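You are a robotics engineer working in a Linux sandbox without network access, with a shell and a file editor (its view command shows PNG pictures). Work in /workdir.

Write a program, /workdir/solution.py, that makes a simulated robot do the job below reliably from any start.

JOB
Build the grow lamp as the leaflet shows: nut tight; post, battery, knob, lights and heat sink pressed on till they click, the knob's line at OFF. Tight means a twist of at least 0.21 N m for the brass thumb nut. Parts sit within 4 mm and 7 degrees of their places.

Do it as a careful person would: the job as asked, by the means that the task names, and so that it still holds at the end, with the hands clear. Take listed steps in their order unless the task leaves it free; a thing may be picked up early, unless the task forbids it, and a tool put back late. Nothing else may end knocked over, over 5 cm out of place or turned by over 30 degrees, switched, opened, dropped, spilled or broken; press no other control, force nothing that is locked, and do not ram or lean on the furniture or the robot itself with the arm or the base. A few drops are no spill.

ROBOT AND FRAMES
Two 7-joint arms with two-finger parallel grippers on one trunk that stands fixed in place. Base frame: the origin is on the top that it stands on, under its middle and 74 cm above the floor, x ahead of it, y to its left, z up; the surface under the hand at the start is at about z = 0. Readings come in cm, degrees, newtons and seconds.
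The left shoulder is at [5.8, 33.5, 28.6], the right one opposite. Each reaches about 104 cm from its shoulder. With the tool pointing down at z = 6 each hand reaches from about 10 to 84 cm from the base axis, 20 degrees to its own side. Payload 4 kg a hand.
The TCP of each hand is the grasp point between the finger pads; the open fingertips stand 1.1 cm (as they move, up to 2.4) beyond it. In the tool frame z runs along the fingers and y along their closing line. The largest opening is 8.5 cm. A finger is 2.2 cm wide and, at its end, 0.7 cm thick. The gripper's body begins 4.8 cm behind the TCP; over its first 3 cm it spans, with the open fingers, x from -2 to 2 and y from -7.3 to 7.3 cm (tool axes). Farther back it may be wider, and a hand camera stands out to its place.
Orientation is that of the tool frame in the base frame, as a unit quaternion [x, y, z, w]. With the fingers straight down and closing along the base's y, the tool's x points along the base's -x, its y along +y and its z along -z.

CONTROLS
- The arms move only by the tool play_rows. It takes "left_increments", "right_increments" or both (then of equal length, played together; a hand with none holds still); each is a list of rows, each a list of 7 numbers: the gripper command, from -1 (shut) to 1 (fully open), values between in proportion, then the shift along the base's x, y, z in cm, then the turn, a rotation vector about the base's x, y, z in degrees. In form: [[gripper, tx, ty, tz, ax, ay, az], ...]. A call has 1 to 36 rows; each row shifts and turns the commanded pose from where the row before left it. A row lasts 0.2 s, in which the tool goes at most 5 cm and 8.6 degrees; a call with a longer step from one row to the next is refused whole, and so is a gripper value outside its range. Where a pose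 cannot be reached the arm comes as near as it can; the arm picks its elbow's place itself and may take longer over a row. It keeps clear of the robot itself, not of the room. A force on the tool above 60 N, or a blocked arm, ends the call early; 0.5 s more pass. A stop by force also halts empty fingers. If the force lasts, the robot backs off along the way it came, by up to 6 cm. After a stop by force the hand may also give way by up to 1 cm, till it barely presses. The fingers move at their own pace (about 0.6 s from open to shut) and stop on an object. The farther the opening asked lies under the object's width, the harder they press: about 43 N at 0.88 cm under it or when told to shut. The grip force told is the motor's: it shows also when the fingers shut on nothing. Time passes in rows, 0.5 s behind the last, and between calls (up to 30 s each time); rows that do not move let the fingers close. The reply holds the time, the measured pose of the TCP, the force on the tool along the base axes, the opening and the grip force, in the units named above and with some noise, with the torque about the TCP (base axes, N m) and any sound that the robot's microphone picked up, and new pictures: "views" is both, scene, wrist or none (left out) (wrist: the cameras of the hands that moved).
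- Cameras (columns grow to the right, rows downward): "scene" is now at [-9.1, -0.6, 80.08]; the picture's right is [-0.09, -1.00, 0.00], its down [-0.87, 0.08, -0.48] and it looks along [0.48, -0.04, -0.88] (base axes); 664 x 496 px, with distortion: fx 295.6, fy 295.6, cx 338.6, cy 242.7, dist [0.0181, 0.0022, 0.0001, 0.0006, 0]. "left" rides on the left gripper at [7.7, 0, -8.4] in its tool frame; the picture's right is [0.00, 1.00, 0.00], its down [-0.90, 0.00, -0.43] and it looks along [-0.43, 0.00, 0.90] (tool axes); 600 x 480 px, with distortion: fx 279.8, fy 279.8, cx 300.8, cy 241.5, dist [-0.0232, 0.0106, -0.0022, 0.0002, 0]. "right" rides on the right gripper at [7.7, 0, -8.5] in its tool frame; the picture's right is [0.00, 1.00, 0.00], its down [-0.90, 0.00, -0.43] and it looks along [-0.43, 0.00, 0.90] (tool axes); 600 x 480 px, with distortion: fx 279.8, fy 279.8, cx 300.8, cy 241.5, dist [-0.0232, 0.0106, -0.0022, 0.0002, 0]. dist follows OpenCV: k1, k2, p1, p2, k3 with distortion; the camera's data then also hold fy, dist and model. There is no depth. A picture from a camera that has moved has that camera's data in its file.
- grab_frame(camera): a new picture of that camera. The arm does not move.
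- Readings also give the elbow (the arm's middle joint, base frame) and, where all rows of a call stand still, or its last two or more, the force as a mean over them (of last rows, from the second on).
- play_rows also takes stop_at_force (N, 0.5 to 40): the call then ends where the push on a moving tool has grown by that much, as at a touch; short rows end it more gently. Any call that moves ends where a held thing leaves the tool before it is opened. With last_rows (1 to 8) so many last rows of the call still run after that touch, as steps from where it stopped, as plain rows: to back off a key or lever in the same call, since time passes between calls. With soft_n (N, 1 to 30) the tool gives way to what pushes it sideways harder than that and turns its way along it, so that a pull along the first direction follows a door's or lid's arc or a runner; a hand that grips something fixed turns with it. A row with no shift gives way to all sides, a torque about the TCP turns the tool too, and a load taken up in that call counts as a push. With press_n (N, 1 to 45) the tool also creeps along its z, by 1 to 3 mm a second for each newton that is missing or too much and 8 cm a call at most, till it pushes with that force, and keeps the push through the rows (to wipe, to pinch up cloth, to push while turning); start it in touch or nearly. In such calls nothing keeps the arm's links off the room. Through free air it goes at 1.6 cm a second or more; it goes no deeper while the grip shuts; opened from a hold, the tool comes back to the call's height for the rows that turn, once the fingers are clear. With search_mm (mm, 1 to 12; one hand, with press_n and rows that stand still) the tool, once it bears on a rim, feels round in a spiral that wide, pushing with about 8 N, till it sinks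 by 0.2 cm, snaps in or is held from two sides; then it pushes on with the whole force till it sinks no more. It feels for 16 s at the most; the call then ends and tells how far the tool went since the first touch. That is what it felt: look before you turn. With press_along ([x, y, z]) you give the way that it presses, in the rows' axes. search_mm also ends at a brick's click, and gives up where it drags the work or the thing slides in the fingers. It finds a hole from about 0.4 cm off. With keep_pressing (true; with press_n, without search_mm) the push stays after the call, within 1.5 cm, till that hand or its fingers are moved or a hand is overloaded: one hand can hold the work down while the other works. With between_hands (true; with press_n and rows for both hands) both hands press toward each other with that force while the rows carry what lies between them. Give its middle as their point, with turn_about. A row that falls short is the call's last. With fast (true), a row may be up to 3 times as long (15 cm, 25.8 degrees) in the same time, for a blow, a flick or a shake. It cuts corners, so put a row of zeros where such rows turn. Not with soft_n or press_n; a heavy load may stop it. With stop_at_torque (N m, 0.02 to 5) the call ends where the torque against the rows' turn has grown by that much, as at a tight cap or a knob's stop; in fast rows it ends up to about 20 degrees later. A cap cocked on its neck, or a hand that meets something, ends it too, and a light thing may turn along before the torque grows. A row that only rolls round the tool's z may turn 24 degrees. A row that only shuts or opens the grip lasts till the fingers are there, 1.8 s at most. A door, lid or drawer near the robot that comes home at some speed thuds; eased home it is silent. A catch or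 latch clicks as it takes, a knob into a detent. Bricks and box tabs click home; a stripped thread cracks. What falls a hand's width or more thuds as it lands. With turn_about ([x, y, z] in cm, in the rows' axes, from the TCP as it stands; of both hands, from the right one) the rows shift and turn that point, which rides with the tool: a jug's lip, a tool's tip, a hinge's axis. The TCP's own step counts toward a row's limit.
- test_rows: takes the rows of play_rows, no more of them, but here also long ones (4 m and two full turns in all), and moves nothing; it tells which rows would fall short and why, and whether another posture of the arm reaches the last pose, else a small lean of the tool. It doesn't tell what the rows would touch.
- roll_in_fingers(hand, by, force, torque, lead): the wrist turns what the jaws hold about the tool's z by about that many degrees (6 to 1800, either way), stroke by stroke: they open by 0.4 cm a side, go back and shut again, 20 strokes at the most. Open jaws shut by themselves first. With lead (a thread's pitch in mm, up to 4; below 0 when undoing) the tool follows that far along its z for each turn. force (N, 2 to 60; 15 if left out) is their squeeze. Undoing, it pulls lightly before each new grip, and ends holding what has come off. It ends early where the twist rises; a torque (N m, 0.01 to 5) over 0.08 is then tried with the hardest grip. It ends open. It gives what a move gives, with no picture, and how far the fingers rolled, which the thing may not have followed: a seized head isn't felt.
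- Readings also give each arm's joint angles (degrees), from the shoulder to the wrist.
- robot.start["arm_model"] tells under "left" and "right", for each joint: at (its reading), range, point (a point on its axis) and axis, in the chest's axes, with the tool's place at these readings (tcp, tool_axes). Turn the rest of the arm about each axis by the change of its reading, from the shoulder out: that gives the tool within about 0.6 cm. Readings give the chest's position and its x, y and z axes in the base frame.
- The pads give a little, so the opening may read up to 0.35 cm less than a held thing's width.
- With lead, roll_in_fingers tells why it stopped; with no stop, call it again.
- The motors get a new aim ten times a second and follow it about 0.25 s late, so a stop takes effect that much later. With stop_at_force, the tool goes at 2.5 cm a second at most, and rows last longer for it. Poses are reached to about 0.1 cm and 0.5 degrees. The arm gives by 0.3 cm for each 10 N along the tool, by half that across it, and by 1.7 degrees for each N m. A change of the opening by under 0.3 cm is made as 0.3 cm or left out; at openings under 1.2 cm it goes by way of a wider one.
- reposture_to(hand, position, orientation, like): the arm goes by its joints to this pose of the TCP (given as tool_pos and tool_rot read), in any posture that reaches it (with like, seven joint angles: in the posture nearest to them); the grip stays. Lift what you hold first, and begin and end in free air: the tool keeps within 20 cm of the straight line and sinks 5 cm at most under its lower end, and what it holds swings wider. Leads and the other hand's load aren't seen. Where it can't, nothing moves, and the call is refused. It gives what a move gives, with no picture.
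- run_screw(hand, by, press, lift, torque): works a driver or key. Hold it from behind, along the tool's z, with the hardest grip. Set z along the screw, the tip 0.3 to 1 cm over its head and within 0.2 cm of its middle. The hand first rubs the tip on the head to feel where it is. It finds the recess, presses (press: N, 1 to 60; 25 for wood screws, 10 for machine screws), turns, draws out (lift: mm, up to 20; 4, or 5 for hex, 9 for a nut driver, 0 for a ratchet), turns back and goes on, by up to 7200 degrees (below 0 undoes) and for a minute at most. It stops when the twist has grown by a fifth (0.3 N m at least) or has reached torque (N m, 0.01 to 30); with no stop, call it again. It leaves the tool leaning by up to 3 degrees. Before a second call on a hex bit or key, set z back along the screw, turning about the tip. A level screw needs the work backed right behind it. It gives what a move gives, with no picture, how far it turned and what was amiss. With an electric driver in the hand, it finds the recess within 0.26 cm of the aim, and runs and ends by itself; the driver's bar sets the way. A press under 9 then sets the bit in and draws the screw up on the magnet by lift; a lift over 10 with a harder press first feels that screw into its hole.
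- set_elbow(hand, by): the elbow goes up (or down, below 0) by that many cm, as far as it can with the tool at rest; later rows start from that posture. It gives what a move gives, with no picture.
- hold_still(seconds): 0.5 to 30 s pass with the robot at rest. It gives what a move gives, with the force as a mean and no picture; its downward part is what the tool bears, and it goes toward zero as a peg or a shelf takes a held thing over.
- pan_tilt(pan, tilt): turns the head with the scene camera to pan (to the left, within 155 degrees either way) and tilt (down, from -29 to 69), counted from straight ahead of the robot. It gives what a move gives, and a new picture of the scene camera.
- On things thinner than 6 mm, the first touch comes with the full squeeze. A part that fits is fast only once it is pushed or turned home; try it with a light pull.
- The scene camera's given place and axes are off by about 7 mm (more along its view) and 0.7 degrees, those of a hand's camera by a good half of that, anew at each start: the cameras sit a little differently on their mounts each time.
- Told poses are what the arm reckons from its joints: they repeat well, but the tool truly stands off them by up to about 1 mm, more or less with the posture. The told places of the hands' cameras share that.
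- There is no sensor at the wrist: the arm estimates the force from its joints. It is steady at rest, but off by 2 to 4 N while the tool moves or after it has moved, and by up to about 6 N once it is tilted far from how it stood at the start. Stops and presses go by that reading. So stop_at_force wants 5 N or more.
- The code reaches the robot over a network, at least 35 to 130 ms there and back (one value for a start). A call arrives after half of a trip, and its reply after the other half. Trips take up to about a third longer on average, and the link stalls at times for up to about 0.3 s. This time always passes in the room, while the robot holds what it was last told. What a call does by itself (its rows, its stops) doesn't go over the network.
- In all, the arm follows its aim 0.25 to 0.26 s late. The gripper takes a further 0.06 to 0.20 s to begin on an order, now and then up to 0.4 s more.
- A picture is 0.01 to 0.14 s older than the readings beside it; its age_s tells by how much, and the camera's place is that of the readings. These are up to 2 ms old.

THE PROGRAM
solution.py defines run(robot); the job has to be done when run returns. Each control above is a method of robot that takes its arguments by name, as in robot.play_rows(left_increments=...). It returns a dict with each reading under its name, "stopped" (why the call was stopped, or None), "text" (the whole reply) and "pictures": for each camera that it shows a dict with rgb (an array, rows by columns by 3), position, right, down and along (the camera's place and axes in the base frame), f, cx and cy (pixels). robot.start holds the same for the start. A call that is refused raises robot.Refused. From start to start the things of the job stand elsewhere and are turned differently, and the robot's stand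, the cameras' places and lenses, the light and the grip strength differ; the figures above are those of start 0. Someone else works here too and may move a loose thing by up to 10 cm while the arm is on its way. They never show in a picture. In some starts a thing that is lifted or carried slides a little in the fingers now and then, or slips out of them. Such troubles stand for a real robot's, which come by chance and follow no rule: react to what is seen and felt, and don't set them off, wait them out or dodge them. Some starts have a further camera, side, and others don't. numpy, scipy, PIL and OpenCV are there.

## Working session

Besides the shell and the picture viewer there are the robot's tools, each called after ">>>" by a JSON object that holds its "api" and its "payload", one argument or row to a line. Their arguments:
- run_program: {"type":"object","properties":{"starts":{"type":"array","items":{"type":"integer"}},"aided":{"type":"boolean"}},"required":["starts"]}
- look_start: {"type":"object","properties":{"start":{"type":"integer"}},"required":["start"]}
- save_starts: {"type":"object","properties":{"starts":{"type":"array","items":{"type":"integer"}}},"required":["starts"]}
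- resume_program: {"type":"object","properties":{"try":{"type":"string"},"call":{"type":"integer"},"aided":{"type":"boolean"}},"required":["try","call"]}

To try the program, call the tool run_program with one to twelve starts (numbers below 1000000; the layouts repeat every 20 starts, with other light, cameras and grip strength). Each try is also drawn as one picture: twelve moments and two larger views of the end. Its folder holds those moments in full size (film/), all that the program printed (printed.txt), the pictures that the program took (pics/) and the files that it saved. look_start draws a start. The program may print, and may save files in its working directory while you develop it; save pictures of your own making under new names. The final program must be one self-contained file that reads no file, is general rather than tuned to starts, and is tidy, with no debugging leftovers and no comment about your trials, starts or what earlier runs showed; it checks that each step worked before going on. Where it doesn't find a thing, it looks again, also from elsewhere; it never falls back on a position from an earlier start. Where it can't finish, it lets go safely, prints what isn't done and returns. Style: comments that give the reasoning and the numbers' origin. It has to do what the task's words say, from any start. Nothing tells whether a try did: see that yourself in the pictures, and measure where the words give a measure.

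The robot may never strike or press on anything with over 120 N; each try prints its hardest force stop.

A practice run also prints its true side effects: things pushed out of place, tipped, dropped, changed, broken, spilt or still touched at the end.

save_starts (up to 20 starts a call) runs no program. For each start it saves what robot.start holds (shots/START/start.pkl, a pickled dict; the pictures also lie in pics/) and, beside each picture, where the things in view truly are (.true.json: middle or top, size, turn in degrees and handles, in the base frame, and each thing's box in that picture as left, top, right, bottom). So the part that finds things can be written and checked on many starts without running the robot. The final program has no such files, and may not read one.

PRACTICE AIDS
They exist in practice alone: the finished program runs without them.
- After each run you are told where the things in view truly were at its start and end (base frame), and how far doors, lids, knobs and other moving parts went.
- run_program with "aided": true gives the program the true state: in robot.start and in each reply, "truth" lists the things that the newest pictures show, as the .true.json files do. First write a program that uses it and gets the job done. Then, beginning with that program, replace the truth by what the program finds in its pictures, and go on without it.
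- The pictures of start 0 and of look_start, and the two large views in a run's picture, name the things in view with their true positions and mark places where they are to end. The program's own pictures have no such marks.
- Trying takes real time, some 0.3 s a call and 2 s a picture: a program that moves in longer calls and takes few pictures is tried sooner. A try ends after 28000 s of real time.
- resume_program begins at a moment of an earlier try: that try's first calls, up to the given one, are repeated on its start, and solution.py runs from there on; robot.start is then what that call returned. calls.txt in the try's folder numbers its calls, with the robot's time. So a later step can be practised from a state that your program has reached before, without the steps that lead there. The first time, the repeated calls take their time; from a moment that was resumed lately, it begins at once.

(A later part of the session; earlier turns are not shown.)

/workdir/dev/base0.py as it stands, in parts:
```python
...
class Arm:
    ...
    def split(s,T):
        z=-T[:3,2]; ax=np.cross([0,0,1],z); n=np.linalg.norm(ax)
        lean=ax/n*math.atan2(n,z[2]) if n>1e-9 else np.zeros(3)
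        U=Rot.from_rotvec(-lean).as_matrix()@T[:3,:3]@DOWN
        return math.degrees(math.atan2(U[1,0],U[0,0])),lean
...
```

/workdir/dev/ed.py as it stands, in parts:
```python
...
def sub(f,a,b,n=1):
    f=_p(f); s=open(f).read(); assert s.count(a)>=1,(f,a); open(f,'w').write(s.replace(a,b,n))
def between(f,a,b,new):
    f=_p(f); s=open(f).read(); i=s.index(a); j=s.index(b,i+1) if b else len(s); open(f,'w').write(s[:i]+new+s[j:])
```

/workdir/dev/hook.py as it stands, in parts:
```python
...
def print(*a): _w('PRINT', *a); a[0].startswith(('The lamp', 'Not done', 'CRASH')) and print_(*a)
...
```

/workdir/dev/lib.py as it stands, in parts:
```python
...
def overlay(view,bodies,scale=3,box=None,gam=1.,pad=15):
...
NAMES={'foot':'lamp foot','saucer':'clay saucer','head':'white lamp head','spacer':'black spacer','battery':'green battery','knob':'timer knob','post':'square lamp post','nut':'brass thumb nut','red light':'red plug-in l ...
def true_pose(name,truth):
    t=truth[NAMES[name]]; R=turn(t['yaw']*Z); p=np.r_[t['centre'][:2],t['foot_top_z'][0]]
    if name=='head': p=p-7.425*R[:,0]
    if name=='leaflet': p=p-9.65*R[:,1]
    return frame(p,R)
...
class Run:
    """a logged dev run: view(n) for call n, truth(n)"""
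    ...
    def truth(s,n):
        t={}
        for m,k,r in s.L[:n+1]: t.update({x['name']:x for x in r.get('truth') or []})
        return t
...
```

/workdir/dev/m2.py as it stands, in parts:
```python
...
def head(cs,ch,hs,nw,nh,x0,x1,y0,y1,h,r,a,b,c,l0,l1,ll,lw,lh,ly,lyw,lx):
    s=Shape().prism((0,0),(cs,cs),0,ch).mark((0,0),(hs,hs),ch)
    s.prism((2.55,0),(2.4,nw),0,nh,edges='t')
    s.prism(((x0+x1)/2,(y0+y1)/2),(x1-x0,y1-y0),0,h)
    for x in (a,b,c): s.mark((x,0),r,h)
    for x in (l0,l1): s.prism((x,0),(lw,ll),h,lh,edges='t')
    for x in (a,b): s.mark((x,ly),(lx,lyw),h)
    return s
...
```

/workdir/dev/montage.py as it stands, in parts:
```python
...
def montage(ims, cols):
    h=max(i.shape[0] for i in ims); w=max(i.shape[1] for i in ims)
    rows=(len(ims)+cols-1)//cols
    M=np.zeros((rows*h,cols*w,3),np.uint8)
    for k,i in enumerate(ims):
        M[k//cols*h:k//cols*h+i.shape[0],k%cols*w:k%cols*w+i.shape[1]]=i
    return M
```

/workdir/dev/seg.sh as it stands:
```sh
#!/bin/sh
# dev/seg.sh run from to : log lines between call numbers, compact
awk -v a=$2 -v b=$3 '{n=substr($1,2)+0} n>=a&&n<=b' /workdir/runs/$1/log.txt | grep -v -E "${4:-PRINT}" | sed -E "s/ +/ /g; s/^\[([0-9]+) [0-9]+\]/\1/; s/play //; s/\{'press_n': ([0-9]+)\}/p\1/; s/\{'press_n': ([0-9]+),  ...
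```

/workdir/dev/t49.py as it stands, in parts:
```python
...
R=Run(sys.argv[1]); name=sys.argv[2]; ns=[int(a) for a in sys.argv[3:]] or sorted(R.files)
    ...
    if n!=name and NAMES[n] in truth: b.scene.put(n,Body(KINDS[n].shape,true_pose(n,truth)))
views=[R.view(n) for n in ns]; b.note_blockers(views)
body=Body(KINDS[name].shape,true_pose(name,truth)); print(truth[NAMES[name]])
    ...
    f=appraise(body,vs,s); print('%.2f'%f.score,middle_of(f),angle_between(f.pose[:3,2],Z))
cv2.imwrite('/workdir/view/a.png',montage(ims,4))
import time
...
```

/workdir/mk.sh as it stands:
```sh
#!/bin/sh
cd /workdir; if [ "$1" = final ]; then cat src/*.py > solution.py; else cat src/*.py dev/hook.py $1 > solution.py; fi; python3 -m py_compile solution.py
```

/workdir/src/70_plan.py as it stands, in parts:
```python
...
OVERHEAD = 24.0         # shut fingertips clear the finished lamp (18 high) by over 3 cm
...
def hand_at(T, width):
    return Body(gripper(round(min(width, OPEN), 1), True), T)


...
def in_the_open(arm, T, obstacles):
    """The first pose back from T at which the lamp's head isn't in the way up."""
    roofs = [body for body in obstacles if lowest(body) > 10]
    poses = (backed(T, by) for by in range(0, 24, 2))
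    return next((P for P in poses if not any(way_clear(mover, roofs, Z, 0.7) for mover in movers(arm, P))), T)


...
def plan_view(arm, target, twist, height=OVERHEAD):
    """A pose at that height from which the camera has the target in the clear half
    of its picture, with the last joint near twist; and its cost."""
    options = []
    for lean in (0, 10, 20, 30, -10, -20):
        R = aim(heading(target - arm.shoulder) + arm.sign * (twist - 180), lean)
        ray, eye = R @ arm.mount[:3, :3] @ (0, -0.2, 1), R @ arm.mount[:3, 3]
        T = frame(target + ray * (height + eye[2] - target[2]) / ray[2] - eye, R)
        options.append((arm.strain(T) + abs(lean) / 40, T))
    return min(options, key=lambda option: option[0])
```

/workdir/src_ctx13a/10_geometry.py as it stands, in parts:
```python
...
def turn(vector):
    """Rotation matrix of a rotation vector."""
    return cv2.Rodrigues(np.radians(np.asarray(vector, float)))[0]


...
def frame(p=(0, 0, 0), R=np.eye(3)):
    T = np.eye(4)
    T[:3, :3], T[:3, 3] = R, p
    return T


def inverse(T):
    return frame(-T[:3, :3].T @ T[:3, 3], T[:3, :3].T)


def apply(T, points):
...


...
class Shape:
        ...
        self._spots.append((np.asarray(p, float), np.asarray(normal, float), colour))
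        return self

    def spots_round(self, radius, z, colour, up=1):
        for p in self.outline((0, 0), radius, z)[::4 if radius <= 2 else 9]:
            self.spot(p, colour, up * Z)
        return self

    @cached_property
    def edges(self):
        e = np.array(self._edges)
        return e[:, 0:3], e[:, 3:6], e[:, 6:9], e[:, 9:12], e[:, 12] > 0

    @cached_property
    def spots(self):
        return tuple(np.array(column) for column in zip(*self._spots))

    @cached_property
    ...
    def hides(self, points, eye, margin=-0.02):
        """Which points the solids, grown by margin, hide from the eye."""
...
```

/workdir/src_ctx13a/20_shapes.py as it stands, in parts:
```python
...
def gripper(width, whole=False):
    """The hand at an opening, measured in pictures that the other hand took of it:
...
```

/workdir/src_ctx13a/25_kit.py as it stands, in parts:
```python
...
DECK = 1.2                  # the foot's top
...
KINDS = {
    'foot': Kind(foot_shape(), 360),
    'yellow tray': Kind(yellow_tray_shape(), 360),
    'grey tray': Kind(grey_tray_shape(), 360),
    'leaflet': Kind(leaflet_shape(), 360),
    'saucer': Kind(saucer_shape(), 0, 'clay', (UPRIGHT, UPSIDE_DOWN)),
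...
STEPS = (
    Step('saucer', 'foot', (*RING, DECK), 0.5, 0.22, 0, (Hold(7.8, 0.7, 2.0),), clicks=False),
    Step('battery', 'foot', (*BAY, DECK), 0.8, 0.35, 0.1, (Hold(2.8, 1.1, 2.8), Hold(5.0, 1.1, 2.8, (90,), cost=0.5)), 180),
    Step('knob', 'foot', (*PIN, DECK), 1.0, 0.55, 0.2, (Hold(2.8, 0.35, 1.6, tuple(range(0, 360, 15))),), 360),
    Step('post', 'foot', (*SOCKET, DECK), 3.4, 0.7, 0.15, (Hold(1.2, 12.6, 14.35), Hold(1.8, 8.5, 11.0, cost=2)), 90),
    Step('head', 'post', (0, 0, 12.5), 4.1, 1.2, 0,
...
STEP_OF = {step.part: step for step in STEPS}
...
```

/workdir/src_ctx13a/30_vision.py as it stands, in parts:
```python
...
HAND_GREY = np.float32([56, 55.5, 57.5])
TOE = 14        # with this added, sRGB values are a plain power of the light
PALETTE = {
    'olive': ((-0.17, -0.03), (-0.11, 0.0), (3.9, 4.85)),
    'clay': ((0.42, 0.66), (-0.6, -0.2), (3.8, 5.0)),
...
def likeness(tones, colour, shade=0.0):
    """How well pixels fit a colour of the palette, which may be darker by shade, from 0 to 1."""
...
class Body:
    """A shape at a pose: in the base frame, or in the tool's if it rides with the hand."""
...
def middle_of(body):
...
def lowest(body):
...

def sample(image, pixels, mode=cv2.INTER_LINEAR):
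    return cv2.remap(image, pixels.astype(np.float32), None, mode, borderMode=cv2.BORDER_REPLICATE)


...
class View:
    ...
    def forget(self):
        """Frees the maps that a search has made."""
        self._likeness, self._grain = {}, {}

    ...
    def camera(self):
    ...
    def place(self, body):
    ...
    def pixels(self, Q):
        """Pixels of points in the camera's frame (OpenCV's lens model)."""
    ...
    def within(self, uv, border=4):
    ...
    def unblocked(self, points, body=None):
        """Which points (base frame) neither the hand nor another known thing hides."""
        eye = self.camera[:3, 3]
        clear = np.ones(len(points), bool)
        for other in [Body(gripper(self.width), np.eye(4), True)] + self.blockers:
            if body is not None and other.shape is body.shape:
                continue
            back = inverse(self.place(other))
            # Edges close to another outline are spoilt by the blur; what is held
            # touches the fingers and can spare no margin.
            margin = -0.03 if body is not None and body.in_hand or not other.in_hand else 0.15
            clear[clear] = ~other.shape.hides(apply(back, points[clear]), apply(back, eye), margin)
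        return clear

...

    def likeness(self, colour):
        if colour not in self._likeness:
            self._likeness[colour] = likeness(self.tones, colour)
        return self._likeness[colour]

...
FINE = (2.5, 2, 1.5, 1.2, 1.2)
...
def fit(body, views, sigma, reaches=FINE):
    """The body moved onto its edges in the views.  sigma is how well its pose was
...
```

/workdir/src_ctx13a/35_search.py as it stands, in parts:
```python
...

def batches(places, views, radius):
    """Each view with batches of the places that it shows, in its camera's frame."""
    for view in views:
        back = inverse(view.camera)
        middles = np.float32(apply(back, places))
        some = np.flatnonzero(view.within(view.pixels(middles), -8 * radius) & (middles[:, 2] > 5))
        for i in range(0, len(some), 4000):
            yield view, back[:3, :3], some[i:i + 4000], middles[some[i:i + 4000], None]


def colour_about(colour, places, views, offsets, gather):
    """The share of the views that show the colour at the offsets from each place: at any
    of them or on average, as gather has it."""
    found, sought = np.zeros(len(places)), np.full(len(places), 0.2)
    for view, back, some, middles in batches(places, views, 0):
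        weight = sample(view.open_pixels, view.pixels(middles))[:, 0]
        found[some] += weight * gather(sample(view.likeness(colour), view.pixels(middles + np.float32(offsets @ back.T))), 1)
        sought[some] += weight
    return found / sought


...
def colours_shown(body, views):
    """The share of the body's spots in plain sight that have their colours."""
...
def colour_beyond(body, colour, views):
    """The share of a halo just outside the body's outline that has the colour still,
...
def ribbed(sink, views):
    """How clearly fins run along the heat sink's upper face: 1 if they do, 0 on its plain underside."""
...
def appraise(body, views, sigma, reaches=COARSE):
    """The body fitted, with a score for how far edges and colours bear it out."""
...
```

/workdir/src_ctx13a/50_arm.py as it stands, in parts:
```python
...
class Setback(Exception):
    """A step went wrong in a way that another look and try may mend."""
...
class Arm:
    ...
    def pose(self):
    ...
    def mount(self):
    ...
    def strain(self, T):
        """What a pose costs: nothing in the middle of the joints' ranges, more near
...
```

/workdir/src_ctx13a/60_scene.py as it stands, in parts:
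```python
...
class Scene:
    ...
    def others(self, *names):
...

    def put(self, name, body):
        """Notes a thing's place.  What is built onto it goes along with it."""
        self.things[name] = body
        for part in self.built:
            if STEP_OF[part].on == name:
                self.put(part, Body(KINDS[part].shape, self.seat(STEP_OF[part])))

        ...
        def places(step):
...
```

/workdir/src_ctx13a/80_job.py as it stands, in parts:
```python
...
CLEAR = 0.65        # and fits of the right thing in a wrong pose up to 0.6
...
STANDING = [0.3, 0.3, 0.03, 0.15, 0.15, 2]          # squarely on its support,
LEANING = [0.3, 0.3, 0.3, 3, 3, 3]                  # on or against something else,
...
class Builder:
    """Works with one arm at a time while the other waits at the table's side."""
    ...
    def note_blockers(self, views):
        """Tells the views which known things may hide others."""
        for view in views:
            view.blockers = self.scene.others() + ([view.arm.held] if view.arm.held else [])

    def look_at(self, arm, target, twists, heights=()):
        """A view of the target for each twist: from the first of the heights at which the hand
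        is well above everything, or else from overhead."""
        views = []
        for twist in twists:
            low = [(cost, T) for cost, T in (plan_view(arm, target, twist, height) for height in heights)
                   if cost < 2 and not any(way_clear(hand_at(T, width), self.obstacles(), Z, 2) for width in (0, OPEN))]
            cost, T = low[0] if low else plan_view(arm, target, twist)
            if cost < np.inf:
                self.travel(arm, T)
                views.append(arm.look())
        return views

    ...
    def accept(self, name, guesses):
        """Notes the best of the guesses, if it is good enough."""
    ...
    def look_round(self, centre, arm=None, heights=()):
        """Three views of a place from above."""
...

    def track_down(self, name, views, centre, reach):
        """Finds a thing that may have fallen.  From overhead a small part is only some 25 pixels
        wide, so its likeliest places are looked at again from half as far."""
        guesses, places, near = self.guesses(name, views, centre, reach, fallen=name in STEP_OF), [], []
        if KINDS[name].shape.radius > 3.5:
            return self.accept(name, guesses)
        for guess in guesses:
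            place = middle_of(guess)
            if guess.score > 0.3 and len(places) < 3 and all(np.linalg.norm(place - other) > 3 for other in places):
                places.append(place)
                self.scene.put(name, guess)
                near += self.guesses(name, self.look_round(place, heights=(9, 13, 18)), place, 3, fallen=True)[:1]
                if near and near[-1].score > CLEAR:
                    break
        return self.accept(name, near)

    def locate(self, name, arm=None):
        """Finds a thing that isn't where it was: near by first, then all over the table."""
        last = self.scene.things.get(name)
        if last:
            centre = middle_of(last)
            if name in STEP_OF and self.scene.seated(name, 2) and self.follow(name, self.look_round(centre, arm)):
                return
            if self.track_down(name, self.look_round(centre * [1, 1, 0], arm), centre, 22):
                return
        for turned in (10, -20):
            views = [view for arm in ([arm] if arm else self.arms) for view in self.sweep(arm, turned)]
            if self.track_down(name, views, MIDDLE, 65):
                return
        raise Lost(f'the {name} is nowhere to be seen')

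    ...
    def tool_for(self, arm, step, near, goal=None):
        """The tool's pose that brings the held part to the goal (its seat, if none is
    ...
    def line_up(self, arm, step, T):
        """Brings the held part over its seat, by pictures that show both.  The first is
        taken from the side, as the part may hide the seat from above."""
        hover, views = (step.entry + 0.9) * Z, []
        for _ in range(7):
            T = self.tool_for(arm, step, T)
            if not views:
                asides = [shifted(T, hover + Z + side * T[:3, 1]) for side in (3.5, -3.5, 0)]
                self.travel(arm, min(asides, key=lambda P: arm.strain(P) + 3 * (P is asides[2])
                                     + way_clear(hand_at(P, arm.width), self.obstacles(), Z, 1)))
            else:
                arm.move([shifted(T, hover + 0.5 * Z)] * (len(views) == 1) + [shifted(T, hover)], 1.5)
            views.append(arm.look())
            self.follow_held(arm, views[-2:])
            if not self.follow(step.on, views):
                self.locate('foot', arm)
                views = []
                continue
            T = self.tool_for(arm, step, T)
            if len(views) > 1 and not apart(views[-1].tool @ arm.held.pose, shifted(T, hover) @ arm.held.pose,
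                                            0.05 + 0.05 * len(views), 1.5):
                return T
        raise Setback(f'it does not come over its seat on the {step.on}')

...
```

```bash
cd /workdir; grep -n "open_pixels\|\.held, self.blockers\|plan_view(" src/*.py dev/hook.py | cut -c1-170; grep -n "def hides" -A22 src/10_geometry.py; grep -n "def way_out" -A14 src/10_geometry.py
```

```text
src/30_vision.py:105:        self.held, self.blockers = [arm.held] if arm.held else [], []
src/30_vision.py:180:    def open_pixels(self):
src/30_vision.py:300:    logs = np.log(np.vstack([view.soft[view.open_pixels == 0] for view in views]) + TOE)
src/35_search.py:20:        weight = sample(view.open_pixels, view.pixels(middles))[:, 0]
src/35_search.py:46:            weight = front[:, k] * view.within(uv) * sample(view.open_pixels, uv)
src/35_search.py:64:        weight = front[:, k] * view.within(uv) * sample(view.open_pixels, uv)
src/35_search.py:78:        shown = Q[2] > 2 and view.within(uv, 20) and sample(view.open_pixels, uv[None, None])[0, 0] > 0.5
src/35_search.py:112:            weight = view.within(halo) * sample(view.open_pixels, halo) * np.linalg.norm(halo[1] - halo[0], axis=1)
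src/70_plan.py:202:def plan_view(arm, target, twist, height=OVERHEAD):
src/80_job.py:89:            low = [(cost, T) for cost, T in (plan_view(arm, target, twist, height) for height in heights)
src/80_job.py:91:            cost, T = low[0] if low else plan_view(arm, target, twist)
src/80_job.py:171:            poses = (plan_view(arm, self.scene.things['foot'].pose[:3, 3], twist, height)[1]
src/80_job.py:198:        arm = arm or min(self.arms, key=lambda arm: plan_view(arm, centre, 0)[0] + 0.5 * (arm in self.parked))
dev/hook.py:29:            for a in ('tones', 'slopes', 'level', 'open_pixels'): v.__dict__.pop(a, None)
222:    def hides(self, points, eye, margin=-0.02):
223-        """Which points the solids, grown by margin, hide from the eye."""
224-        hidden = np.zeros(len(points), bool)
225-        rays = unit(points - eye)
226-        if not (np.linalg.norm(np.cross(rays, self.middle - eye), axis=1) < self.radius + 0.5).any():
227-            return hidden
228-        for n, d in self.solids:
229-            here, there = points @ n.T - d - margin, eye @ n.T - d - margin
230-            cross = here / (here - there + 1e-12)
231-            enter = np.where(here > 0, np.where(there > 0, 2, cross), 0).max(1)
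232-            leave = np.where((here <= 0) & (there > 0), cross, 1).min(1)
233-            hidden |= enter < leave
234-        return hidden
235-
236-
237-def facing(edges, eye):
238-    """Which edge samples show from the eye (or from each of many eyes)."""
239-    P, _, A, B, smooth = edges
240-    a = eye @ A.T > (P * A).sum(1)
241-    b = eye @ B.T > (P * B).sum(1)
242-    return np.where(smooth, a ^ b, a | b)
243-
212:    def way_out(self, points, way, margin=0.0):
213-        """How far each point must go that way to be past the shape, grown by margin."""
214-        n, d, firsts = self.faces
215-        slope = n @ way[:, None]
216-        slope[np.abs(slope) < 1e-6] = 1e-6
217-        cross = (d + margin - n @ points.T) / slope
218-        enter = np.maximum.reduceat(np.where(slope < 0, cross, -np.inf), firsts)
219-        leave = np.minimum.reduceat(np.where(slope > 0, cross, np.inf), firsts)
220-        return np.where(enter < leave, leave, 0).max(0, initial=0)
221-
222-    def hides(self, points, eye, margin=-0.02):
223-        """Which points the solids, grown by margin, hide from the eye."""
224-        hidden = np.zeros(len(points), bool)
225-        rays = unit(points - eye)
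226-        if not (np.linalg.norm(np.cross(rays, self.middle - eye), axis=1) < self.radius + 0.5).any():
```

```bash
cd /workdir/dev; python3 - <<'E'
from ed import *
sub('30_vision',"""        self.held, self.blockers = [arm.held] if arm.held else [], []""","""        self.held, self.blockers, self.roofs = [arm.held] if arm.held else [], [], []""")
sub('30_vision',"self._likeness, self._grain = {}, {}","self._likeness, self._grain, self._open = {}, {}, {}")
between('30_vision','''    @cached_property
    def open_pixels(self):''','''    def likeness(self, colour):''','''    def open_pixels(self, low=False):
        """1 where the picture shows more than the hand and what it holds; for a low
        thing, also more than the lamp's head."""
        if low not in self._open:
            h, w = self.lens['rgb'].shape[:2]
            v, u = np.mgrid[3:h:6, 3:w:6].reshape(2, -1)
            rays = np.c_[(u - self.lens['cx']) / self.lens['f'], (v - self.lens['cy']) / self.lens['fy'], np.ones(len(u))]
            hidden = np.zeros(len(rays), bool)
            for body in [Body(gripper(self.width), np.eye(4), True)] + self.held + self.roofs * int(low):
                T = inverse(self.place(body)) @ self.camera
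                hidden |= body.shape.hides(apply(T, 40 * rays), T[:3, 3], 0.3)
            self._open[low] = cv2.resize(np.float32(~hidden).reshape(len(range(3, h, 6)), -1), (w, h))
        return self._open[low]

''')
sub('30_vision',"view.open_pixels == 0","view.open_pixels() == 0")
sub('30_vision',"""TOE = 14        # with this added, sRGB values are a plain power of the light
""","""TOE = 14        # with this added, sRGB values are a plain power of the light
ROOF = 10       # what lies lower than this may be hidden by the lamp's head
""")
between('35_search','def batches(','def colour_about(','''def batches(places, views, radius):
    """Each view with batches of the places that it shows, in its camera's frame, and
    with the pixels in which nothing is before them."""
    for view in views:
        back = inverse(view.camera)
        middles = np.float32(apply(back, places))
        shown = view.within(view.pixels(middles), -8 * radius) & (middles[:, 2] > 5)
        for low in (True, False):
            some = np.flatnonzero(shown & ((places[:, 2] < ROOF) == low))
            for i in range(0, len(some), 4000):
                yield view, back[:3, :3], some[i:i + 4000], middles[some[i:i + 4000], None], view.open_pixels(low)


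''')
s=open('/workdir/src/35_search.py').read()
s=s.replace('for view, back, some, middles in batches','for view, back, some, middles, clear in batches')
s=s.replace('weight = sample(view.open_pixels, view.pixels(middles))','weight = sample(clear, view.pixels(middles))')
s=s.replace('view.within(uv) * sample(view.open_pixels, uv)','view.within(uv) * sample(clear, uv)')
s=s.replace('sample(view.open_pixels, uv[None, None])','sample(view.open_pixels(point[2] < ROOF), uv[None, None])')
s=s.replace('''            weight = view.within(halo) * sample(view.open_pixels, halo) * np.linalg.norm(halo[1] - halo[0], axis=1)
''','''            weight = view.within(halo) * sample(view.open_pixels(lowest(body) < ROOF), halo)
            weight *= np.linalg.norm(halo[1] - halo[0], axis=1)
''')
open('/workdir/src/35_search.py','w').write(s)
sub('60_scene','''    def put(self, name, body):''','''    def roofs(self):
        """The lamp's head and what is on it, so far as they are built."""
        return [self.things[name] for name in self.built if lowest(self.things[name]) > ROOF]

    def put(self, name, body):''')
sub('70_plan','if lowest(body) > 10]','if lowest(body) > ROOF]')
between('70_plan','def plan_view(','    options = []','''def plan_view(arm, target, twist, height=OVERHEAD, roofs=()):
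    """A pose at that height from which the camera has the target in the clear half of its
    picture, well past the roofs if it can, with the last joint near twist; and its cost."""
''')
sub('70_plan','''        options.append((arm.strain(T) + abs(lean) / 40, T))''','''        sight = np.array([target, apply(T, arm.mount[:3, 3])])
        hidden = sum(roof.shape.hides(*np.split(apply(inverse(roof.pose), sight), 2)[:1],
                                      apply(inverse(roof.pose), sight[1]), margin)[0] for roof in roofs[:1] for margin in (0, 2))
        options.append((arm.strain(T) + abs(lean) / 40 + 0.6 * hidden * (target[2] < ROOF), T))''')
E
grep -n "def plan_view" -A16 ../src/70_plan.py; sed -n 20,34p hook.py; cat ed.py
```

```text
202:def plan_view(arm, target, twist, height=OVERHEAD, roofs=()):
203-    """A pose at that height from which the camera has the target in the clear half of its
204-    picture, well past the roofs if it can, with the last joint near twist; and its cost."""
205-    options = []
206-    for lean in (0, 10, 20, 30, -10, -20):
207-        R = aim(heading(target - arm.shoulder) + arm.sign * (twist - 180), lean)
208-        ray, eye = R @ arm.mount[:3, :3] @ (0, -0.2, 1), R @ arm.mount[:3, 3]
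209-        T = frame(target + ray * (height + eye[2] - target[2]) / ray[2] - eye, R)
210-        sight = np.array([target, apply(T, arm.mount[:3, 3])])
211-        hidden = sum(roof.shape.hides(*np.split(apply(inverse(roof.pose), sight), 2)[:1],
212-                                      apply(inverse(roof.pose), sight[1]), margin)[0] for roof in roofs[:1] for margin in (0, 2))
213-        options.append((arm.strain(T) + abs(lean) / 40 + 0.6 * hidden * (target[2] < ROOF), T))
214-    return min(options, key=lambda option: option[0])
    while not _LK and len(views) > 5 and not _REPLAY:
        for i in (0, 1):
            f = open(f'/tmp/devlock{i}', 'w')
            try: _fc.flock(f, _fc.LOCK_EX | _fc.LOCK_NB); _LK.append(f); return
            except OSError: f.close()
        import select; select.select([], [], [], 1.0)
def _unlock():
    if _LK:
        for v in _VS:
            for a in ('tones', 'slopes', 'level', 'open_pixels'): v.__dict__.pop(a, None)
        _ct.CDLL('libc.so.6').malloc_trim(0); _LK.pop().close()
_search = search
def search(kind, views, *a): _lock(views); return _search(kind, views, *a)
class _Proxy:
    def __init__(s, r): s.r = r; s.start = r.start; s.Refused = r.Refused; _LOG.append(('start', {}, s.pack(r.start)))
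def _p(f): return '/workdir/'+(f if '.' in f else f'src/{f}.py')
def sub(f,a,b,n=1):
    f=_p(f); s=open(f).read(); assert s.count(a)>=1,(f,a); open(f,'w').write(s.replace(a,b,n))
def between(f,a,b,new):
    f=_p(f); s=open(f).read(); i=s.index(a); j=s.index(b,i+1) if b else len(s); open(f,'w').write(s[:i]+new+s[j:])
```

```bash
cd /workdir/dev; python3 - <<'E'
from ed import *
between('70_plan','        sight = np.array','    return min(options','''        hidden = sum(any(covered(target[None], T[:3, 3] + eye, roof.shape, roof.pose, margin)[0] for roof in roofs)
                     for margin in (0, 2))
        options.append((arm.strain(T) + abs(lean) / 40 + 0.6 * hidden * (target[2] < ROOF), T))
''')
sub('30_vision','''def sample(image,''','''def covered(points, eye, shape, pose, margin):
    """Which points a shape at that pose, grown by margin, hides from the eye."""
    back = inverse(pose)
    return shape.hides(apply(back, points), apply(back, eye), margin)


def sample(image,''')
sub('30_vision','''            back = inverse(self.place(other))
            # Edges close''','''            # Edges close''')
sub('30_vision','''~other.shape.hides(apply(back, points[clear]), apply(back, eye), margin)''','''~covered(points[clear], eye, other.shape, self.place(other), margin)''')
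sub('30_vision','''                T = inverse(self.place(body)) @ self.camera
                hidden |= body.shape.hides(apply(T, 40 * rays), T[:3, 3], 0.3)
''','''                hidden |= covered(apply(self.camera, 40 * rays), self.camera[:3, 3], body.shape, self.place(body), 0.3)
''')
sub('80_job','''            view.blockers = self.scene.others() + ([view.arm.held] if view.arm.held else [])
''','''            view.blockers = self.scene.others() + ([view.arm.held] if view.arm.held else [])
            view.roofs = self.scene.roofs()
''')
sub('80_job','''        views = []
        for twist in twists:
            low = [(cost, T) for cost, T in (plan_view(arm, target, twist, height) for height in heights)
''','''        views, roofs = [], self.scene.roofs()
        for twist in twists:
            low = [(cost, T) for cost, T in (plan_view(arm, target, twist, height, roofs) for height in heights)
''')
sub('80_job','''low[0] if low else plan_view(arm, target, twist)''','''low[0] if low else plan_view(arm, target, twist, OVERHEAD, roofs)''')
between('80_job','    def track_down(','    def locate(','''    def track_down(self, name, views, centre, reach):
        """Finds a thing that may have fallen.  From overhead a small part is only some 25 pixels
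        wide, and a large one may be half under the lamp's head: so its likeliest places
        are looked at again, from half as far or from beside the head."""
        guesses, places, near = self.guesses(name, views, centre, reach, fallen=name in STEP_OF), [], []
        radius = KINDS[name].shape.radius
        if name not in STEP_OF or radius > 3.5 and guesses and guesses[0].score > CLEAR:
            return self.accept(name, guesses)
        for guess in guesses:
            place = middle_of(guess)
            if guess.score > 0.3 and len(places) < 3 and all(np.linalg.norm(place - other) > 3 for other in places):
                places.append(place)
                self.scene.put(name, guess)
                views = self.look_round(place, heights=(9, 13, 18) if radius < 3.5 else ())
                near += self.guesses(name, views, place, max(3, radius - 1), fallen=True)[:1]
                if near and near[-1].score > CLEAR:
                    break
        return self.accept(name, near)

''')
sub('80_job','''            T = self.tool_for(arm, step, T)
            if len(views) > 1''','''            T = self.tool_for(arm, step, T)
            if lowest(hand_at(T, arm.width)) < DECK - 0.1:
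                raise Setback('it has turned so in the fingers that they would meet the foot first')
            if len(views) > 1''')
sub('dev/hook.py',"""('tones', 'slopes', 'level', 'open_pixels'): v.__dict__.pop(a, None)""","""('tones', 'slopes', 'level'): v.__dict__.pop(a, None)
            v.forget()""")
sub('dev/t49.py',"views=[R.view(n) for n in ns]; b.note","b.scene.built=[s.part for s in STEPS[:[s.part for s in STEPS].index(name)]]\nviews=[R.view(n) for n in ns]; b.note")
E
python3 t49.py 048_start211 'heat sink' 2 4 6 9 11 13 15 17 24 26 28 30 32 | tail -12; python3 t49.py 048_start211 'heat sink' 46 48 50 46 48 50 | tail -14 | head -8
```

```text
19s
   [ 22.17 -12.99   3.09] y18 t91 s0.39
   [23.35 -5.39  5.49] y-11 t90 s0.39
   [20.85 -5.47  3.56] y175 t90 s0.37
   [28.92 -9.53  2.21] y18 t0 s0.37
   [31.15 -8.82  2.23] y18 t0 s0.37
38s
   [22.61 -7.76  4.36] y154 t0 s0.54
   [22.65 -7.65  5.07] y156 t12 s0.43
   [20.76 -6.78  4.99] y155 t12 s0.40
   [32.5  -9.53  3.42] y18 t90 s0.38
   [20.59 -8.82  2.26] y131 t0 s0.38
0.73 [ 22.13 -10.26   2.38] 0.18097506979216918
0.75 [ 22.   -10.51   3.  ] 8.995138743710426
22s
   [ 21.98 -10.51   3.31] y152 t26 s0.68
   [ 21.83 -10.81   2.31] y152 t0 s0.50
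   [ 21.84 -10.75   3.52] y-26 t35 s0.49
   [ 21.88 -10.86   3.58] y-27 t12 s0.42
   [ 21.65 -11.03   3.51] y143 t90 s0.42
```

```bash
cd /workdir/dev; python3 t35.py 032 038 042 047 | tail -c 100; (python3 t36.py 0 2 > /tmp/a0.txt 2>&1 &) ; timeout 560 python3 t36.py 1 2 > /tmp/a1.txt 2>&1; sleep 10; sort -n /tmp/a0.txt /tmp/a1.txt | grep -v " ok " ; cat /tmp/a0.txt /tmp/a1.txt | grep -c " ok "
```

```text
11 291 heat sink [22.6, -7.7, 4.4] 0 SAUCER  nat ; 047:97 143 head [41.2, -20.1, 2.8] 31   nat ; 90
6 BAD heat sink r1 s0.48/0.32 t180/180 d0.2 19s
9 BAD spacer r1 s0.51/0.33 t90/90 d0.1 15s
10 BAD spacer r2 s0.40/0.52 t0/0 d0.1 15s
17 BAD spacer r1 s0.48/0.34 t0/0 d0.0 7s
22 BAD white light r1 s0.54/0.41 t59/60 d0.1 23s
24 BAD nut r1 s0.71/0.35 t0/34 d0.4 13s
35 BAD red light r1 s0.50/0.00 t180/180 d0.1 5s
36 BAD white light r1 s0.61/0.39 t0/60 d0.4 16s
41 BAD red light r1 s0.52/0.29 t180/180 d0.1 6s
42 BAD blue light r1 s0.67/0.00 t59/90 d0.3 11s
46 BAD white light r2 s0.53/0.65 t0/0 d0.1 22s
55 BAD spacer r4 s0.29/0.38 t0/90 d0.8 11s
58 BAD white light r1 s0.52/0.27 t59/60 d0.1 17s
61 BAD red light r1 s0.45/0.00 t180/180 d0.4 5s
56
```

```bash
cd /workdir/dev; pkill -f t36.py; cat /tmp/a0.txt /tmp/a1.txt | wc -l; sort -n /tmp/a0.txt /tmp/a1.txt | tail -3; (python3 t36.py s 72 74 76 78 80 82 84 86 88 > /tmp/b0.txt 2>&1 &) ; timeout 500 python3 t36.py s 69 71 73 75 77 79 81 83 85 87 89 > /tmp/b1.txt 2>&1; sleep 15; sort -n /tmp/b0.txt /tmp/b1.txt | grep -v " ok "; cat /tmp/b0.txt /tmp/b1.txt | grep -c " ok "; cd ..; ./mk.sh dev/resume.py
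```

```text
72
69 ok head r1 s0.85/0.43 t1/1 d0.1 21s
70 ok heat sink r1 s0.67/0.25 t0/0 d0.1 21s
71 ok battery r1 s0.82/0.00 t0/0 d0.2 13s
81 BAD heat sink r1 s0.54/0.31 t179/180 d0.3 27s
84 BAD heat sink r1 s0.58/0.34 t0/1 d0.6 28s
86 BAD nut r9 s0.11/0.37 t0/0 d0.0 11s
88 BAD heat sink r1 s0.37/0.29 t1/0 d0.1 32s
16
```

>>> {"api": "resume_program", "payload": {
  "try": "047_start211",
  "call": 285,
  "aided": true
}}

```text
start 211: the program ran to its end; ended at 2480 s after 366 calls; force stops 0; side effects: none; picture: runs/049_start211/film.png
truly, at the start (base frame, cm): lamp foot middle [25.4, -5.6, 2.3], turned -162.0 degrees; clay saucer middle [35.4, 31.4, 1.4], turned -87.0 degrees; white lamp head middle [37.5, -30.9, 1.4], turned -90.0 degrees; black spacer middle [20.4, 32.2, 0.8], turned -87.0 degrees; green battery middle [21.0, 19.2, 1.8], turned -87.0 degrees; timer knob middle [26.6, 32.0, 1.3], turned -87.0 degrees; square lamp post middle [30.9, 21.2, 8.7], turned -87.0 degrees; brass thumb nut middle [20.7, 26.2, 1.1], turned -87.0 degrees; red plug-in light middle [21.5, -24.5, 1.5], turned -90.0 degrees; blue plug-in light middle [23.2, -32.9, 1.5], turned 18.0 degrees; white plug-in light middle [23.8, -48.5, 1.1], turned 124.0 degrees; black heat sink middle [29.6, -32.4, 1.6], turned 81.0 degrees; grow lamp leaflet middle [55.5, -2.0, 13.3], turned -90.0 degrees; yellow lamp tray middle [28.7, 26.6, 1.7], turned -87.0 degrees; grey lamp tray middle [30.0, -31.0, 0.7], turned -90.0 degrees
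truly, at the end (base frame, cm): lamp foot middle [25.4, -5.6, 2.3], turned -162.0 degrees; clay saucer middle [24.6, -8.0, 2.2], turned -83.0 degrees; white lamp head middle [27.2, -7.6, 14.7], turned -162.0 degrees; green battery middle [31.2, 0.7, 2.6], turned -162.0 degrees; timer knob middle [16.0, -4.3, 2.1], turned -162.0 degrees; square lamp post middle [34.3, -5.3, 9.5], turned -72.0 degrees; brass thumb nut middle [34.3, -5.3, 17.2], turned -127.0 degrees; red plug-in light middle [28.4, -7.2, 15.2], turned -175.0 degrees; blue plug-in light middle [24.8, -8.4, 15.2], turned -102.0 degrees; white plug-in light middle [21.2, -9.5, 15.2], turned -156.0 degrees; black heat sink middle [15.5, 2.1, 1.9], turned 43.0 degrees; tube plug middle [49.3, -62.0, 0.7], turned 90.0 degrees; tube plug middle [49.3, -63.9, 0.7], turned 90.0 degrees; tube plug middle [49.3, -65.8, 0.7], turned 90.0 degrees; tube plug middle [49.3, -67.7, 0.7], turned 90.0 degrees; tube plug middle [49.3, -69.6, 0.7], turned 90.0 degrees
Not done the heat sink could not be put on
```

```bash
cd /workdir
sh dev/seg.sh 049_start211 0 400 'PRINT|press_n|MOVE ENDED' 170 | head -90
```

```text
0 RESUME 047_start211 285 heat sink 0.06741657386774047
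6 search heat sink 3 [22.66 -7.8 4.31] y153.8 t0.1 s0.52 | [22.27 -8.32 5.64] y147.7 t11.9 s0.39 T[22.6 -7.7 4.4] y-26 t0
12 search heat sink 3 [22.59 -7.83 4.35] y154.1 t0.3 s0.51 | [22.04 -7.86 5.41] y156.0 t12.3 s0.31 T[22.6 -7.7 4.4] y-26 t0
18 search heat sink 3 [22.6 -7.82 4.32] y153.7 t0.0 s0.58 | [22.6 -7.7 5.44] y155.0 t12.0 s0.49 T[22.6 -7.7 4.4] y-26 t0
18 == NOGRIP heat sink
18 == PUSH again right [18.52 -0.76 5.96] slant 30 [2.2 -3.81 0.]
29 search heat sink 3 [22.81 -9.78 4.39] y166.4 t0.2 s0.41 | [22.47 -9.71 5.49] y166.3 t12.1 s0.40 T[22.9 -9.3 4.4] y-9 t0
35 search heat sink 3 [22.92 -9.38 4.42] y169.2 t0.4 s0.50 | [22.88 -9.39 5.7] y170.6 t12.4 s0.33 T[22.9 -9.3 4.4] y-9 t0
41 search heat sink 3 [22.73 -9.94 5.59] y165.3 t12.0 s0.39 | [22.82 -9.94 4.29] y165.4 t0.2 s0.38 T[22.9 -9.3 4.4] y-9 t0
41 again heat sink T[22.9 -9.3 4.4] y-9 t0 cpu 186 mb 203
41 == NOGRIP heat sink
41 == PUSH again right [28.1 -3.81 5.87] slant 45 [-3.37 -2.83 0.]
52 search heat sink 3 [22.28 -10.7 3.58] y-21.5 t34.5 s0.46 | [22.75 -9.46 5.27] y158.4 t89.6 s0.35 T[22.4 -10.6 3.3] y-21 t26
58 search heat sink 3 [22.32 -10.66 3.39] y-21.6 t27.0 s0.51 | [22.28 -10.72 3.49] y-21.7 t34.8 s0.42 T[22.4 -10.6 3.3] y-21 t26
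58 again heat sink T[22.4 -10.6 3.3] y-21 t26 cpu 262 mb 203
58 == PLAN heat sink right DETOUR cost 7.2 slant 51 open 6.5
62 heat sink 1 ok [22.26 -10.6 3.36] y-21.5 t26.6 s0.83 T[22.4 -10.6 3.3] y-21 t26
64 heat sink 1 ok [22.26 -10.57 3.35] y-21.5 t26.1 s0.73 T[22.4 -10.6 3.3] y-21 t26
64 heat sink 2 ok [22.26 -10.58 3.35] y-21.5 t26.0 s0.77 T[22.4 -10.6 3.3] y-21 t26
67 held [22.24 -10.64 4.21] y-21.7 t26.0 s0.78 tool [0.82 -0. 1.81] T[22.3 -10.7 4.2] y-21 t26
69 r {}  the held thing left the tool [13.96 2.87 8.86] F [0.2 0.8 2.4] w 0.0
70 !! SETBACK in route it slipped out of the fingers
77 search heat sink 3 [32.76 -4.31 20.23] y-62.6 t12.0 s0.42 | [35.52 -3.37 20.18] y79.3 t90.0 s0.36 T[15.5 2.1 1.9] y43 t171
84 search heat sink 3 [31.97 -9.49 2.31] y18.5 t84.0 s0.60 | [31.49 -8.25 4.42] y17.0 t52.1 s0.42 T[15.5 2.1 1.9] y43 t171
90 search heat sink 3 [35.32 -2.86 3.27] y-72.2 t89.6 s0.43 | [34.44 -0.06 3.44] y-71.6 t89.0 s0.35 T[15.5 2.1 1.9] y43 t171
96 search heat sink 3 [15.4 2.11 1.07] y43.4 t179.5 s0.33 | [15.33 2. 1.19] y42.9 t0.7 s0.25 T[15.5 2.1 1.9] y43 t171
96 == NOGRIP heat sink
96 == DRAG again right [32.34 -9.61 7.25] slant 20 [3.76 -1.37 0.]
109 search heat sink 3 [15.55 1.99 1.87] y42.9 t7.4 s0.41 | [15.84 2. 2.19] y49.5 t11.9 s0.33 T[15.5 2.1 1.9] y43 t171
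115 search heat sink 3 [15.46 2.06 1.15] y42.5 t179.8 s0.32 | [15.37 1.98 1.29] y42.7 t0.3 s0.25 T[15.5 2.1 1.9] y43 t171
140 repo l {} [27.48 -3.03 26.93] F [0.7 0.5 -2.4] w 8.51
146 search heat sink 14 [43.02 -60.66 4.31] y26.1 t26.0 s0.51 | [43.1 -60.78 2.35] y21.3 t35.0 s0.41 T[15.5 2.1 1.9] y43 t171
148 repo l {} [33.71 48.75 26.88] F [0.5 1.6 -0.2] w 8.51
155 search heat sink 3 T[15.5 2.1 1.9] y43 t171
161 search heat sink 3 [15.39 2.11 1.09] y43.7 t179.5 s0.32 | [15.32 2.03 1.03] y43.4 t0.5 s0.26 T[15.5 2.1 1.9] y43 t171
167 search heat sink 3 [31.63 -8.56 1.71] y18.5 t179.7 s0.24 | [30.64 -9.52 5.45] y37.9 t90.1 s0.22 T[15.5 2.1 1.9] y43 t171
183 repo r {} [31.4 -50.08 27.03] F [-0.4 1.5 -0.5] w 8.51
194 repo l {} [35.55 -2.58 26.96] F [0.6 1.4 -0.8] w 8.51
200 search heat sink 14 [32.34 -9.63 2.69] y-161.8 t88.0 s0.38 | [27.64 -11.17 2.73] y-161.8 t88.1 s0.35 T[15.5 2.1 1.9] y43 t171
202 repo l {} [31.52 49.63 26.94] F [-0.3 -0.8 -2.7] w 8.51
208 search heat sink 3 [27.74 -10. 2.36] y18.1 t0.6 s0.25 | [27.84 -10.19 3.45] y-164.5 t11.9 s0.21 T[15.5 2.1 1.9] y43 t171
210 repo l {} [29.37 -11.29 27.0] F [1.1 1.2 -2.3] w 8.51
216 search heat sink 3 [22.76 -12.77 3.18] y18.2 t89.8 s0.34 | [33.38 -9.34 3.32] y-162.2 t90.1 s0.30 T[15.5 2.1 1.9] y43 t171
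222 search heat sink 3 [15.56 1.98 1.33] y43.1 t179.5 s0.35 | [15.58 2. 1.29] y43.0 t0.5 s0.27 T[15.5 2.1 1.9] y43 t171
222 !! SETBACK in locate the heat sink is nowhere to be seen
222 == PLAN heat sink right DETOUR cost 6.9 slant 45 open 6.5
225 heat sink 1 ok [15.22 2.12 1.11] y39.8 t172.9 s0.53 T[15.5 2.1 1.9] y43 t171
227 heat sink 1 FAIL [14.84 1.76 4.72] y37.5 t145.7 s0.09 T[15.5 2.1 1.9] y43 t171
234 search heat sink 3 [33.67 -3.73 22.08] y-53.2 t46.3 s0.40 | [15.47 2.03 1.19] y42.5 t179.6 s0.30 T[15.5 2.1 1.9] y43 t171
241 search heat sink 3 [31.99 -9.43 2.33] y-161.4 t97.3 s0.65 | [31.76 -8.79 3.55] y-164.6 t90.4 s0.43 T[15.5 2.1 1.9] y43 t171
241 !! SETBACK in grip it is not between the fingers
241 == NOGRIP heat sink
241 == DRAG again right [31.91 -9.81 7.27] slant 20 [-0.69 -3.94 0.]
255 search heat sink 3 [15.56 2.01 1.86] y42.9 t7.8 s0.42 | [15.86 2. 2.17] y49.5 t11.6 s0.35 T[15.5 2.1 1.9] y43 t171
259 repo r {} [15.34 2.05 27.01] F [0.6 0.6 0.4] w 8.51
263 search heat sink 3 [15.47 2.08 1.17] y42.5 t179.8 s0.30 | [15.36 1.98 1.32] y42.7 t0.4 s0.24 T[15.5 2.1 1.9] y43 t171
279 repo r {} [33.9 -49.22 27.05] F [-0.7 1.2 -0.3] w 8.51
282 repo l {} [37.99 57.04 26.97] F [-1.2 -0.3 -2.1] w 8.51
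292 repo l {} [27.49 -3.08 26.94] F [-0.1 1.7 -2.2] w 8.51
298 search heat sink 14 [15.46 2.05 1.73] y43.0 t8.4 s0.46 | [15.61 2.18 1.88] y46.2 t11.8 s0.38 T[15.5 2.1 1.9] y43 t171
300 repo l {} [33.83 48.77 26.91] F [-1.1 -0.1 -3.0] w 8.51
306 repo l {} [15.29 2.15 26.99] F [-0.4 0.2 -1.4] w 8.51
308 search heat sink 3 [15.53 1.97 1.27] y42.9 t179.5 s0.33 | [15.53 1.98 1.25] y42.7 t0.4 s0.28 T[15.5 2.1 1.9] y43 t171
314 search heat sink 3 [24.04 -12.47 3.27] y-161.8 t88.5 s0.33 | [31.85 -9.92 3.41] y-161.7 t89.0 s0.32 T[15.5 2.1 1.9] y43 t171
325 repo r {} [27.5 -1.71 27.04] F [-0.3 1.0 -0.2] w 8.51
333 repo r {} [31.41 -50.06 27.03] F [-1.5 0.8 0.8] w 8.51
348 search heat sink 14 [32.32 -9.64 2.74] y-161.8 t87.9 s0.38 | [27.71 -11.15 2.83] y-161.8 t88.1 s0.36 T[15.5 2.1 1.9] y43 t171
354 search heat sink 3 [27.77 -10.01 2.4] y18.0 t0.7 s0.27 | [27.88 -10.17 3.48] y-164.2 t11.9 s0.22 T[15.5 2.1 1.9] y43 t171
360 search heat sink 3 [24.25 -12.43 3.33] y-162.0 t88.5 s0.37 | [28.15 -11.16 3.34] y-161.9 t88.5 s0.33 T[15.5 2.1 1.9] y43 t171
366 search heat sink 3 [15.55 1.97 1.36] y43.4 t179.6 s0.35 | [15.55 1.99 1.3] y43.1 t0.4 s0.27 T[15.5 2.1 1.9] y43 t171
366 !! SETBACK in locate the heat sink is nowhere to be seen
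```

```bash
cd /workdir/dev; cat > t50.py <<'E'
from lib import *
R=Run('049_start211'); name='heat sink'; ns=[int(a) for a in sys.argv[1:]]
R0=Run('047_start211'); truth=R0.truth(290); truth.update(R.truth(ns[-1]))
for side in R.arms: R.arms[side]=R0.arms[side]
class Rb: pass
rb=Rb(); rb.start=R0.L[0][2]; b=Builder(rb)
for n in NAMES:
    if n!=name and NAMES[n] in truth: b.scene.put(n,Body(KINDS[n].shape,true_pose(n,truth)))
b.scene.built=[s.part for s in STEPS[:-1]]
views=[R.view(n) for n in ns]; b.note_blockers(views); sh=KINDS[name].shape
t=truth[NAMES[name]]; print(t); best=None
for ax in range(0,360,30):
    Rm=turn(9*turn(ax*Z)@X)@turn(43*Z)@turn(180*X)
    f=appraise(Body(sh,frame(t['centre']-Rm@sh.middle,Rm)),views[:3],LEANING)
    best=max(best or f,f,key=score_of)
print(middle_of(best),best.pose[:3,2],best.score,colours_shown(best,views[:3]),ribbed(best,views[:3]),colour_beyond(best,'black',views[:3]),fit(best,views[:3],STANDING,FINE).score)
Rm=turn(18.5*Z)@turn(90*X); false=max((appraise(Body(sh,frame([32,-9.5,2.3]-M@sh.middle,M)),views[3:],LEANING) for M in (Rm,Rm@turn(180*X))),key=score_of)
print(middle_of(false),false.score,colours_shown(false,views[3:]),colour_beyond(false,'black',views[3:]))
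cv2.imwrite('/workdir/view/a.png',montage([overlay(v,[best],380,gam=.6) for v in views[:3]]+[overlay(v,[false],380,gam=.6,pad=40) for v in views[3:]],3))
E
python3 t50.py 92 94 96 80 82 84; grep -n "def sink_shape" -A16 ../src/25_kit.py; sed -n '/    def trace/,/^def balance/p' ../src/30_vision.py
```

```text
78:def sink_shape():
79-    """A hollow lid with eight fins; of the inner ones only the ends show well."""
80-    s = Shape().prism(O, (12.3, 4.7), 0, 1.6, edges='bs', paint='black').mark(O, (11.8, 4.2), 0, -1)
81-    fins = np.linspace(-2.25, 2.25, 8)
82-    for y in fins[[0, -1]]:
83-        s.prism((0, y), (12.3, 0.2), 1.6, 2.4, edges='st')
84-    for x in (-6.15, 6.15):
85-        for a, b in zip(fins, fins[1:]):
86-            s.line((x, a + 0.1, 1.6), (x, b - 0.1, 1.6), Z, x * X)
87-        for y in fins[1:-1]:
88-            s.line((x, y - 0.1, 2.4), (x, y + 0.1, 2.4), Z, x * X)
89-            for side in (-0.1, 0.1):
90-                s.line((x, y + side, 1.6), (x, y + side, 2.4), side * Y, x * X)
91-    for x, y in itertools.product((-5.3, -2, 2, 5.3), (-1.3, 1.3)):
92-        s.spot((x, y, 2.0), 'black').spot((x, y, 0), 'black', -Z)
93-    return s
94-
    def trace(self, body, index, reach):
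        """Looks across each edge sample for the picture's edge, within about reach
        pixels.  Gives the samples (camera frame), the pixel normals, the offsets
        found, their strengths (0 to 1) and the pixel length each one stands for."""
        T = inverse(self.camera) @ self.place(body)
        Q = apply(T, body.shape.edges[0][index])
        uv = self.pixels(Q)
        along = self.pixels(Q + body.shape.edges[1][index] @ T[:3, :3].T) - uv
        length = np.linalg.norm(along, axis=1)
        along = unit(along)
        across = along[:, ::-1] * [1, -1]
        steps = np.arange(-math.ceil(4 * reach) - 1, math.ceil(4 * reach) + 2) / 2
        sums = [0, 0]
        for slide in (-1.5, 0, 1.5):
            grid = (uv + slide * along)[:, None] + steps[:, None] * across[:, None]
            for k in (0, 1):
                sums[k] = sums[k] + sample(self.slopes[k], grid, cv2.INTER_CUBIC) / 3
        rise, drift = (np.linalg.norm(sums[0] * d[:, None, :1] + sums[1] * d[:, None, 1:], axis=2)
                       for d in (across, along))
        contrast = np.maximum(rise - drift, 0) / sample(self.level, grid)
        strength = contrast ** 2 / (contrast ** 2 + EDGE_CONTRAST ** 2)
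        peak = (rise[:, 1:-1] >= rise[:, :-2]) & (rise[:, 1:-1] > rise[:, 2:])
        merit = peak * (strength * np.sqrt(contrast) * np.exp(-(steps / reach) ** 2 / 2))[:, 1:-1]
        rows, k = np.arange(len(Q)), merit.argmax(1) + 1
        a, b, c = rise[rows, k - 1], rise[rows, k], rise[rows, k + 1]
        offset = steps[k] + 0.25 * np.clip((a - c) / (a - 2 * b + c - 1e-9), -1, 1)
        return Q, across, offset, strength[rows, k] * peak[rows, k - 1], length

    def pull(self, body, index, reach):
        """The edges' pull on the body, as weighted least-squares rows: the gradient
        of each offset by its point (camera frame), the points, and the offsets."""
        Q, across, offset, strength, length = self.trace(body, index, reach)
        g = np.c_[across, -(across * Q[:, :2]).sum(1) / Q[:, 2]] * self.lens['f'] / Q[:, 2:]
        # An edge is good to about half a pixel, and errs alike over some ten pixels.
        w = np.sqrt(strength * np.minimum(length / 10, 1) / (1 + (2 * offset / reach) ** 2)) / 0.5
        return g * w[:, None], Q, offset * w


EDGE_CONTRAST = 0.02        # slope per pixel, as a share of the brightness: twice the grain
# The reaches, in pixels, by which a fit closes in:
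FINE = (2.5, 2, 1.5, 1.2, 1.2)
COARSE = (5, 4, 3, 2, 2, 1.5, 1.2, 1.2)
WIDE = (10, 8, 7, 6) + COARSE       # from near by, this doesn't catch on the wrong side of a thin wall


def pose_rows(view, body, g, Q):
    """Rows for a shift and turn of the body in its parent's axes."""
    M = view.arm.mount if body.in_hand else view.camera
    g = g @ M[:3, :3].T
    return np.c_[g, np.radians(np.cross(apply(M, Q) - body.pose[:3, 3], g))]


def fit(body, views, sigma, reaches=FINE):
    """The body moved onto its edges in the views.  sigma is how well its pose was
    known: three shifts and three turns in its parent's axes."""
    body, start = Body(body.shape, body.pose, body.in_hand), body.pose
    prior = 1 / np.maximum(sigma, 1e-4) ** 2
    for n, reach in enumerate(reaches):
        if n % 3 == 0:
            indices = [view.shown(body) for view in views]
        H = np.diag(prior)
        b = -prior * offset(start, body.pose)
        for view, index in zip(views, indices):
            if len(index):
                g, Q, r = view.pull(body, index, reach)
                J = pose_rows(view, body, g, Q)
                H, b = H + J.T @ J, b + J.T @ r
        body.pose = nudged(body.pose, np.linalg.solve(H, b))
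    body.score = agreement(body, views, indices)
    return body


def agreement(body, views, indices):
    """The share of the edges in sight that the pictures bear out."""
    found, sought = 0.0, 10.0
    for view, index in zip(views, indices):
        if len(index):
            _, _, offset, strength, length = view.trace(body, index, 1.2)
            found += (length * strength * np.exp(-(offset / 1.2) ** 2 / 2)).sum()
            sought += length.sum()
    return found / sought


def balance(arm, views):Traceback (most recent call last):
  File "/workdir/dev/t50.py", line 10, in <module>
    views=[R.view(n) for n in ns]; b.note_blockers(views); sh=KINDS[name].shape
           ~~~~~~^^^
  File "/workdir/dev/lib.py", line 95, in view
    r=s.L[n][2]; side=next(iter(r['pictures'])); p=dict(r['pictures'][side]); p['rgb']=cv2.imread(s.files[n])[...,::-1].copy()
                      ~~~~^^^^^^^^^^^^^^^^^^^^^
StopIteration
```

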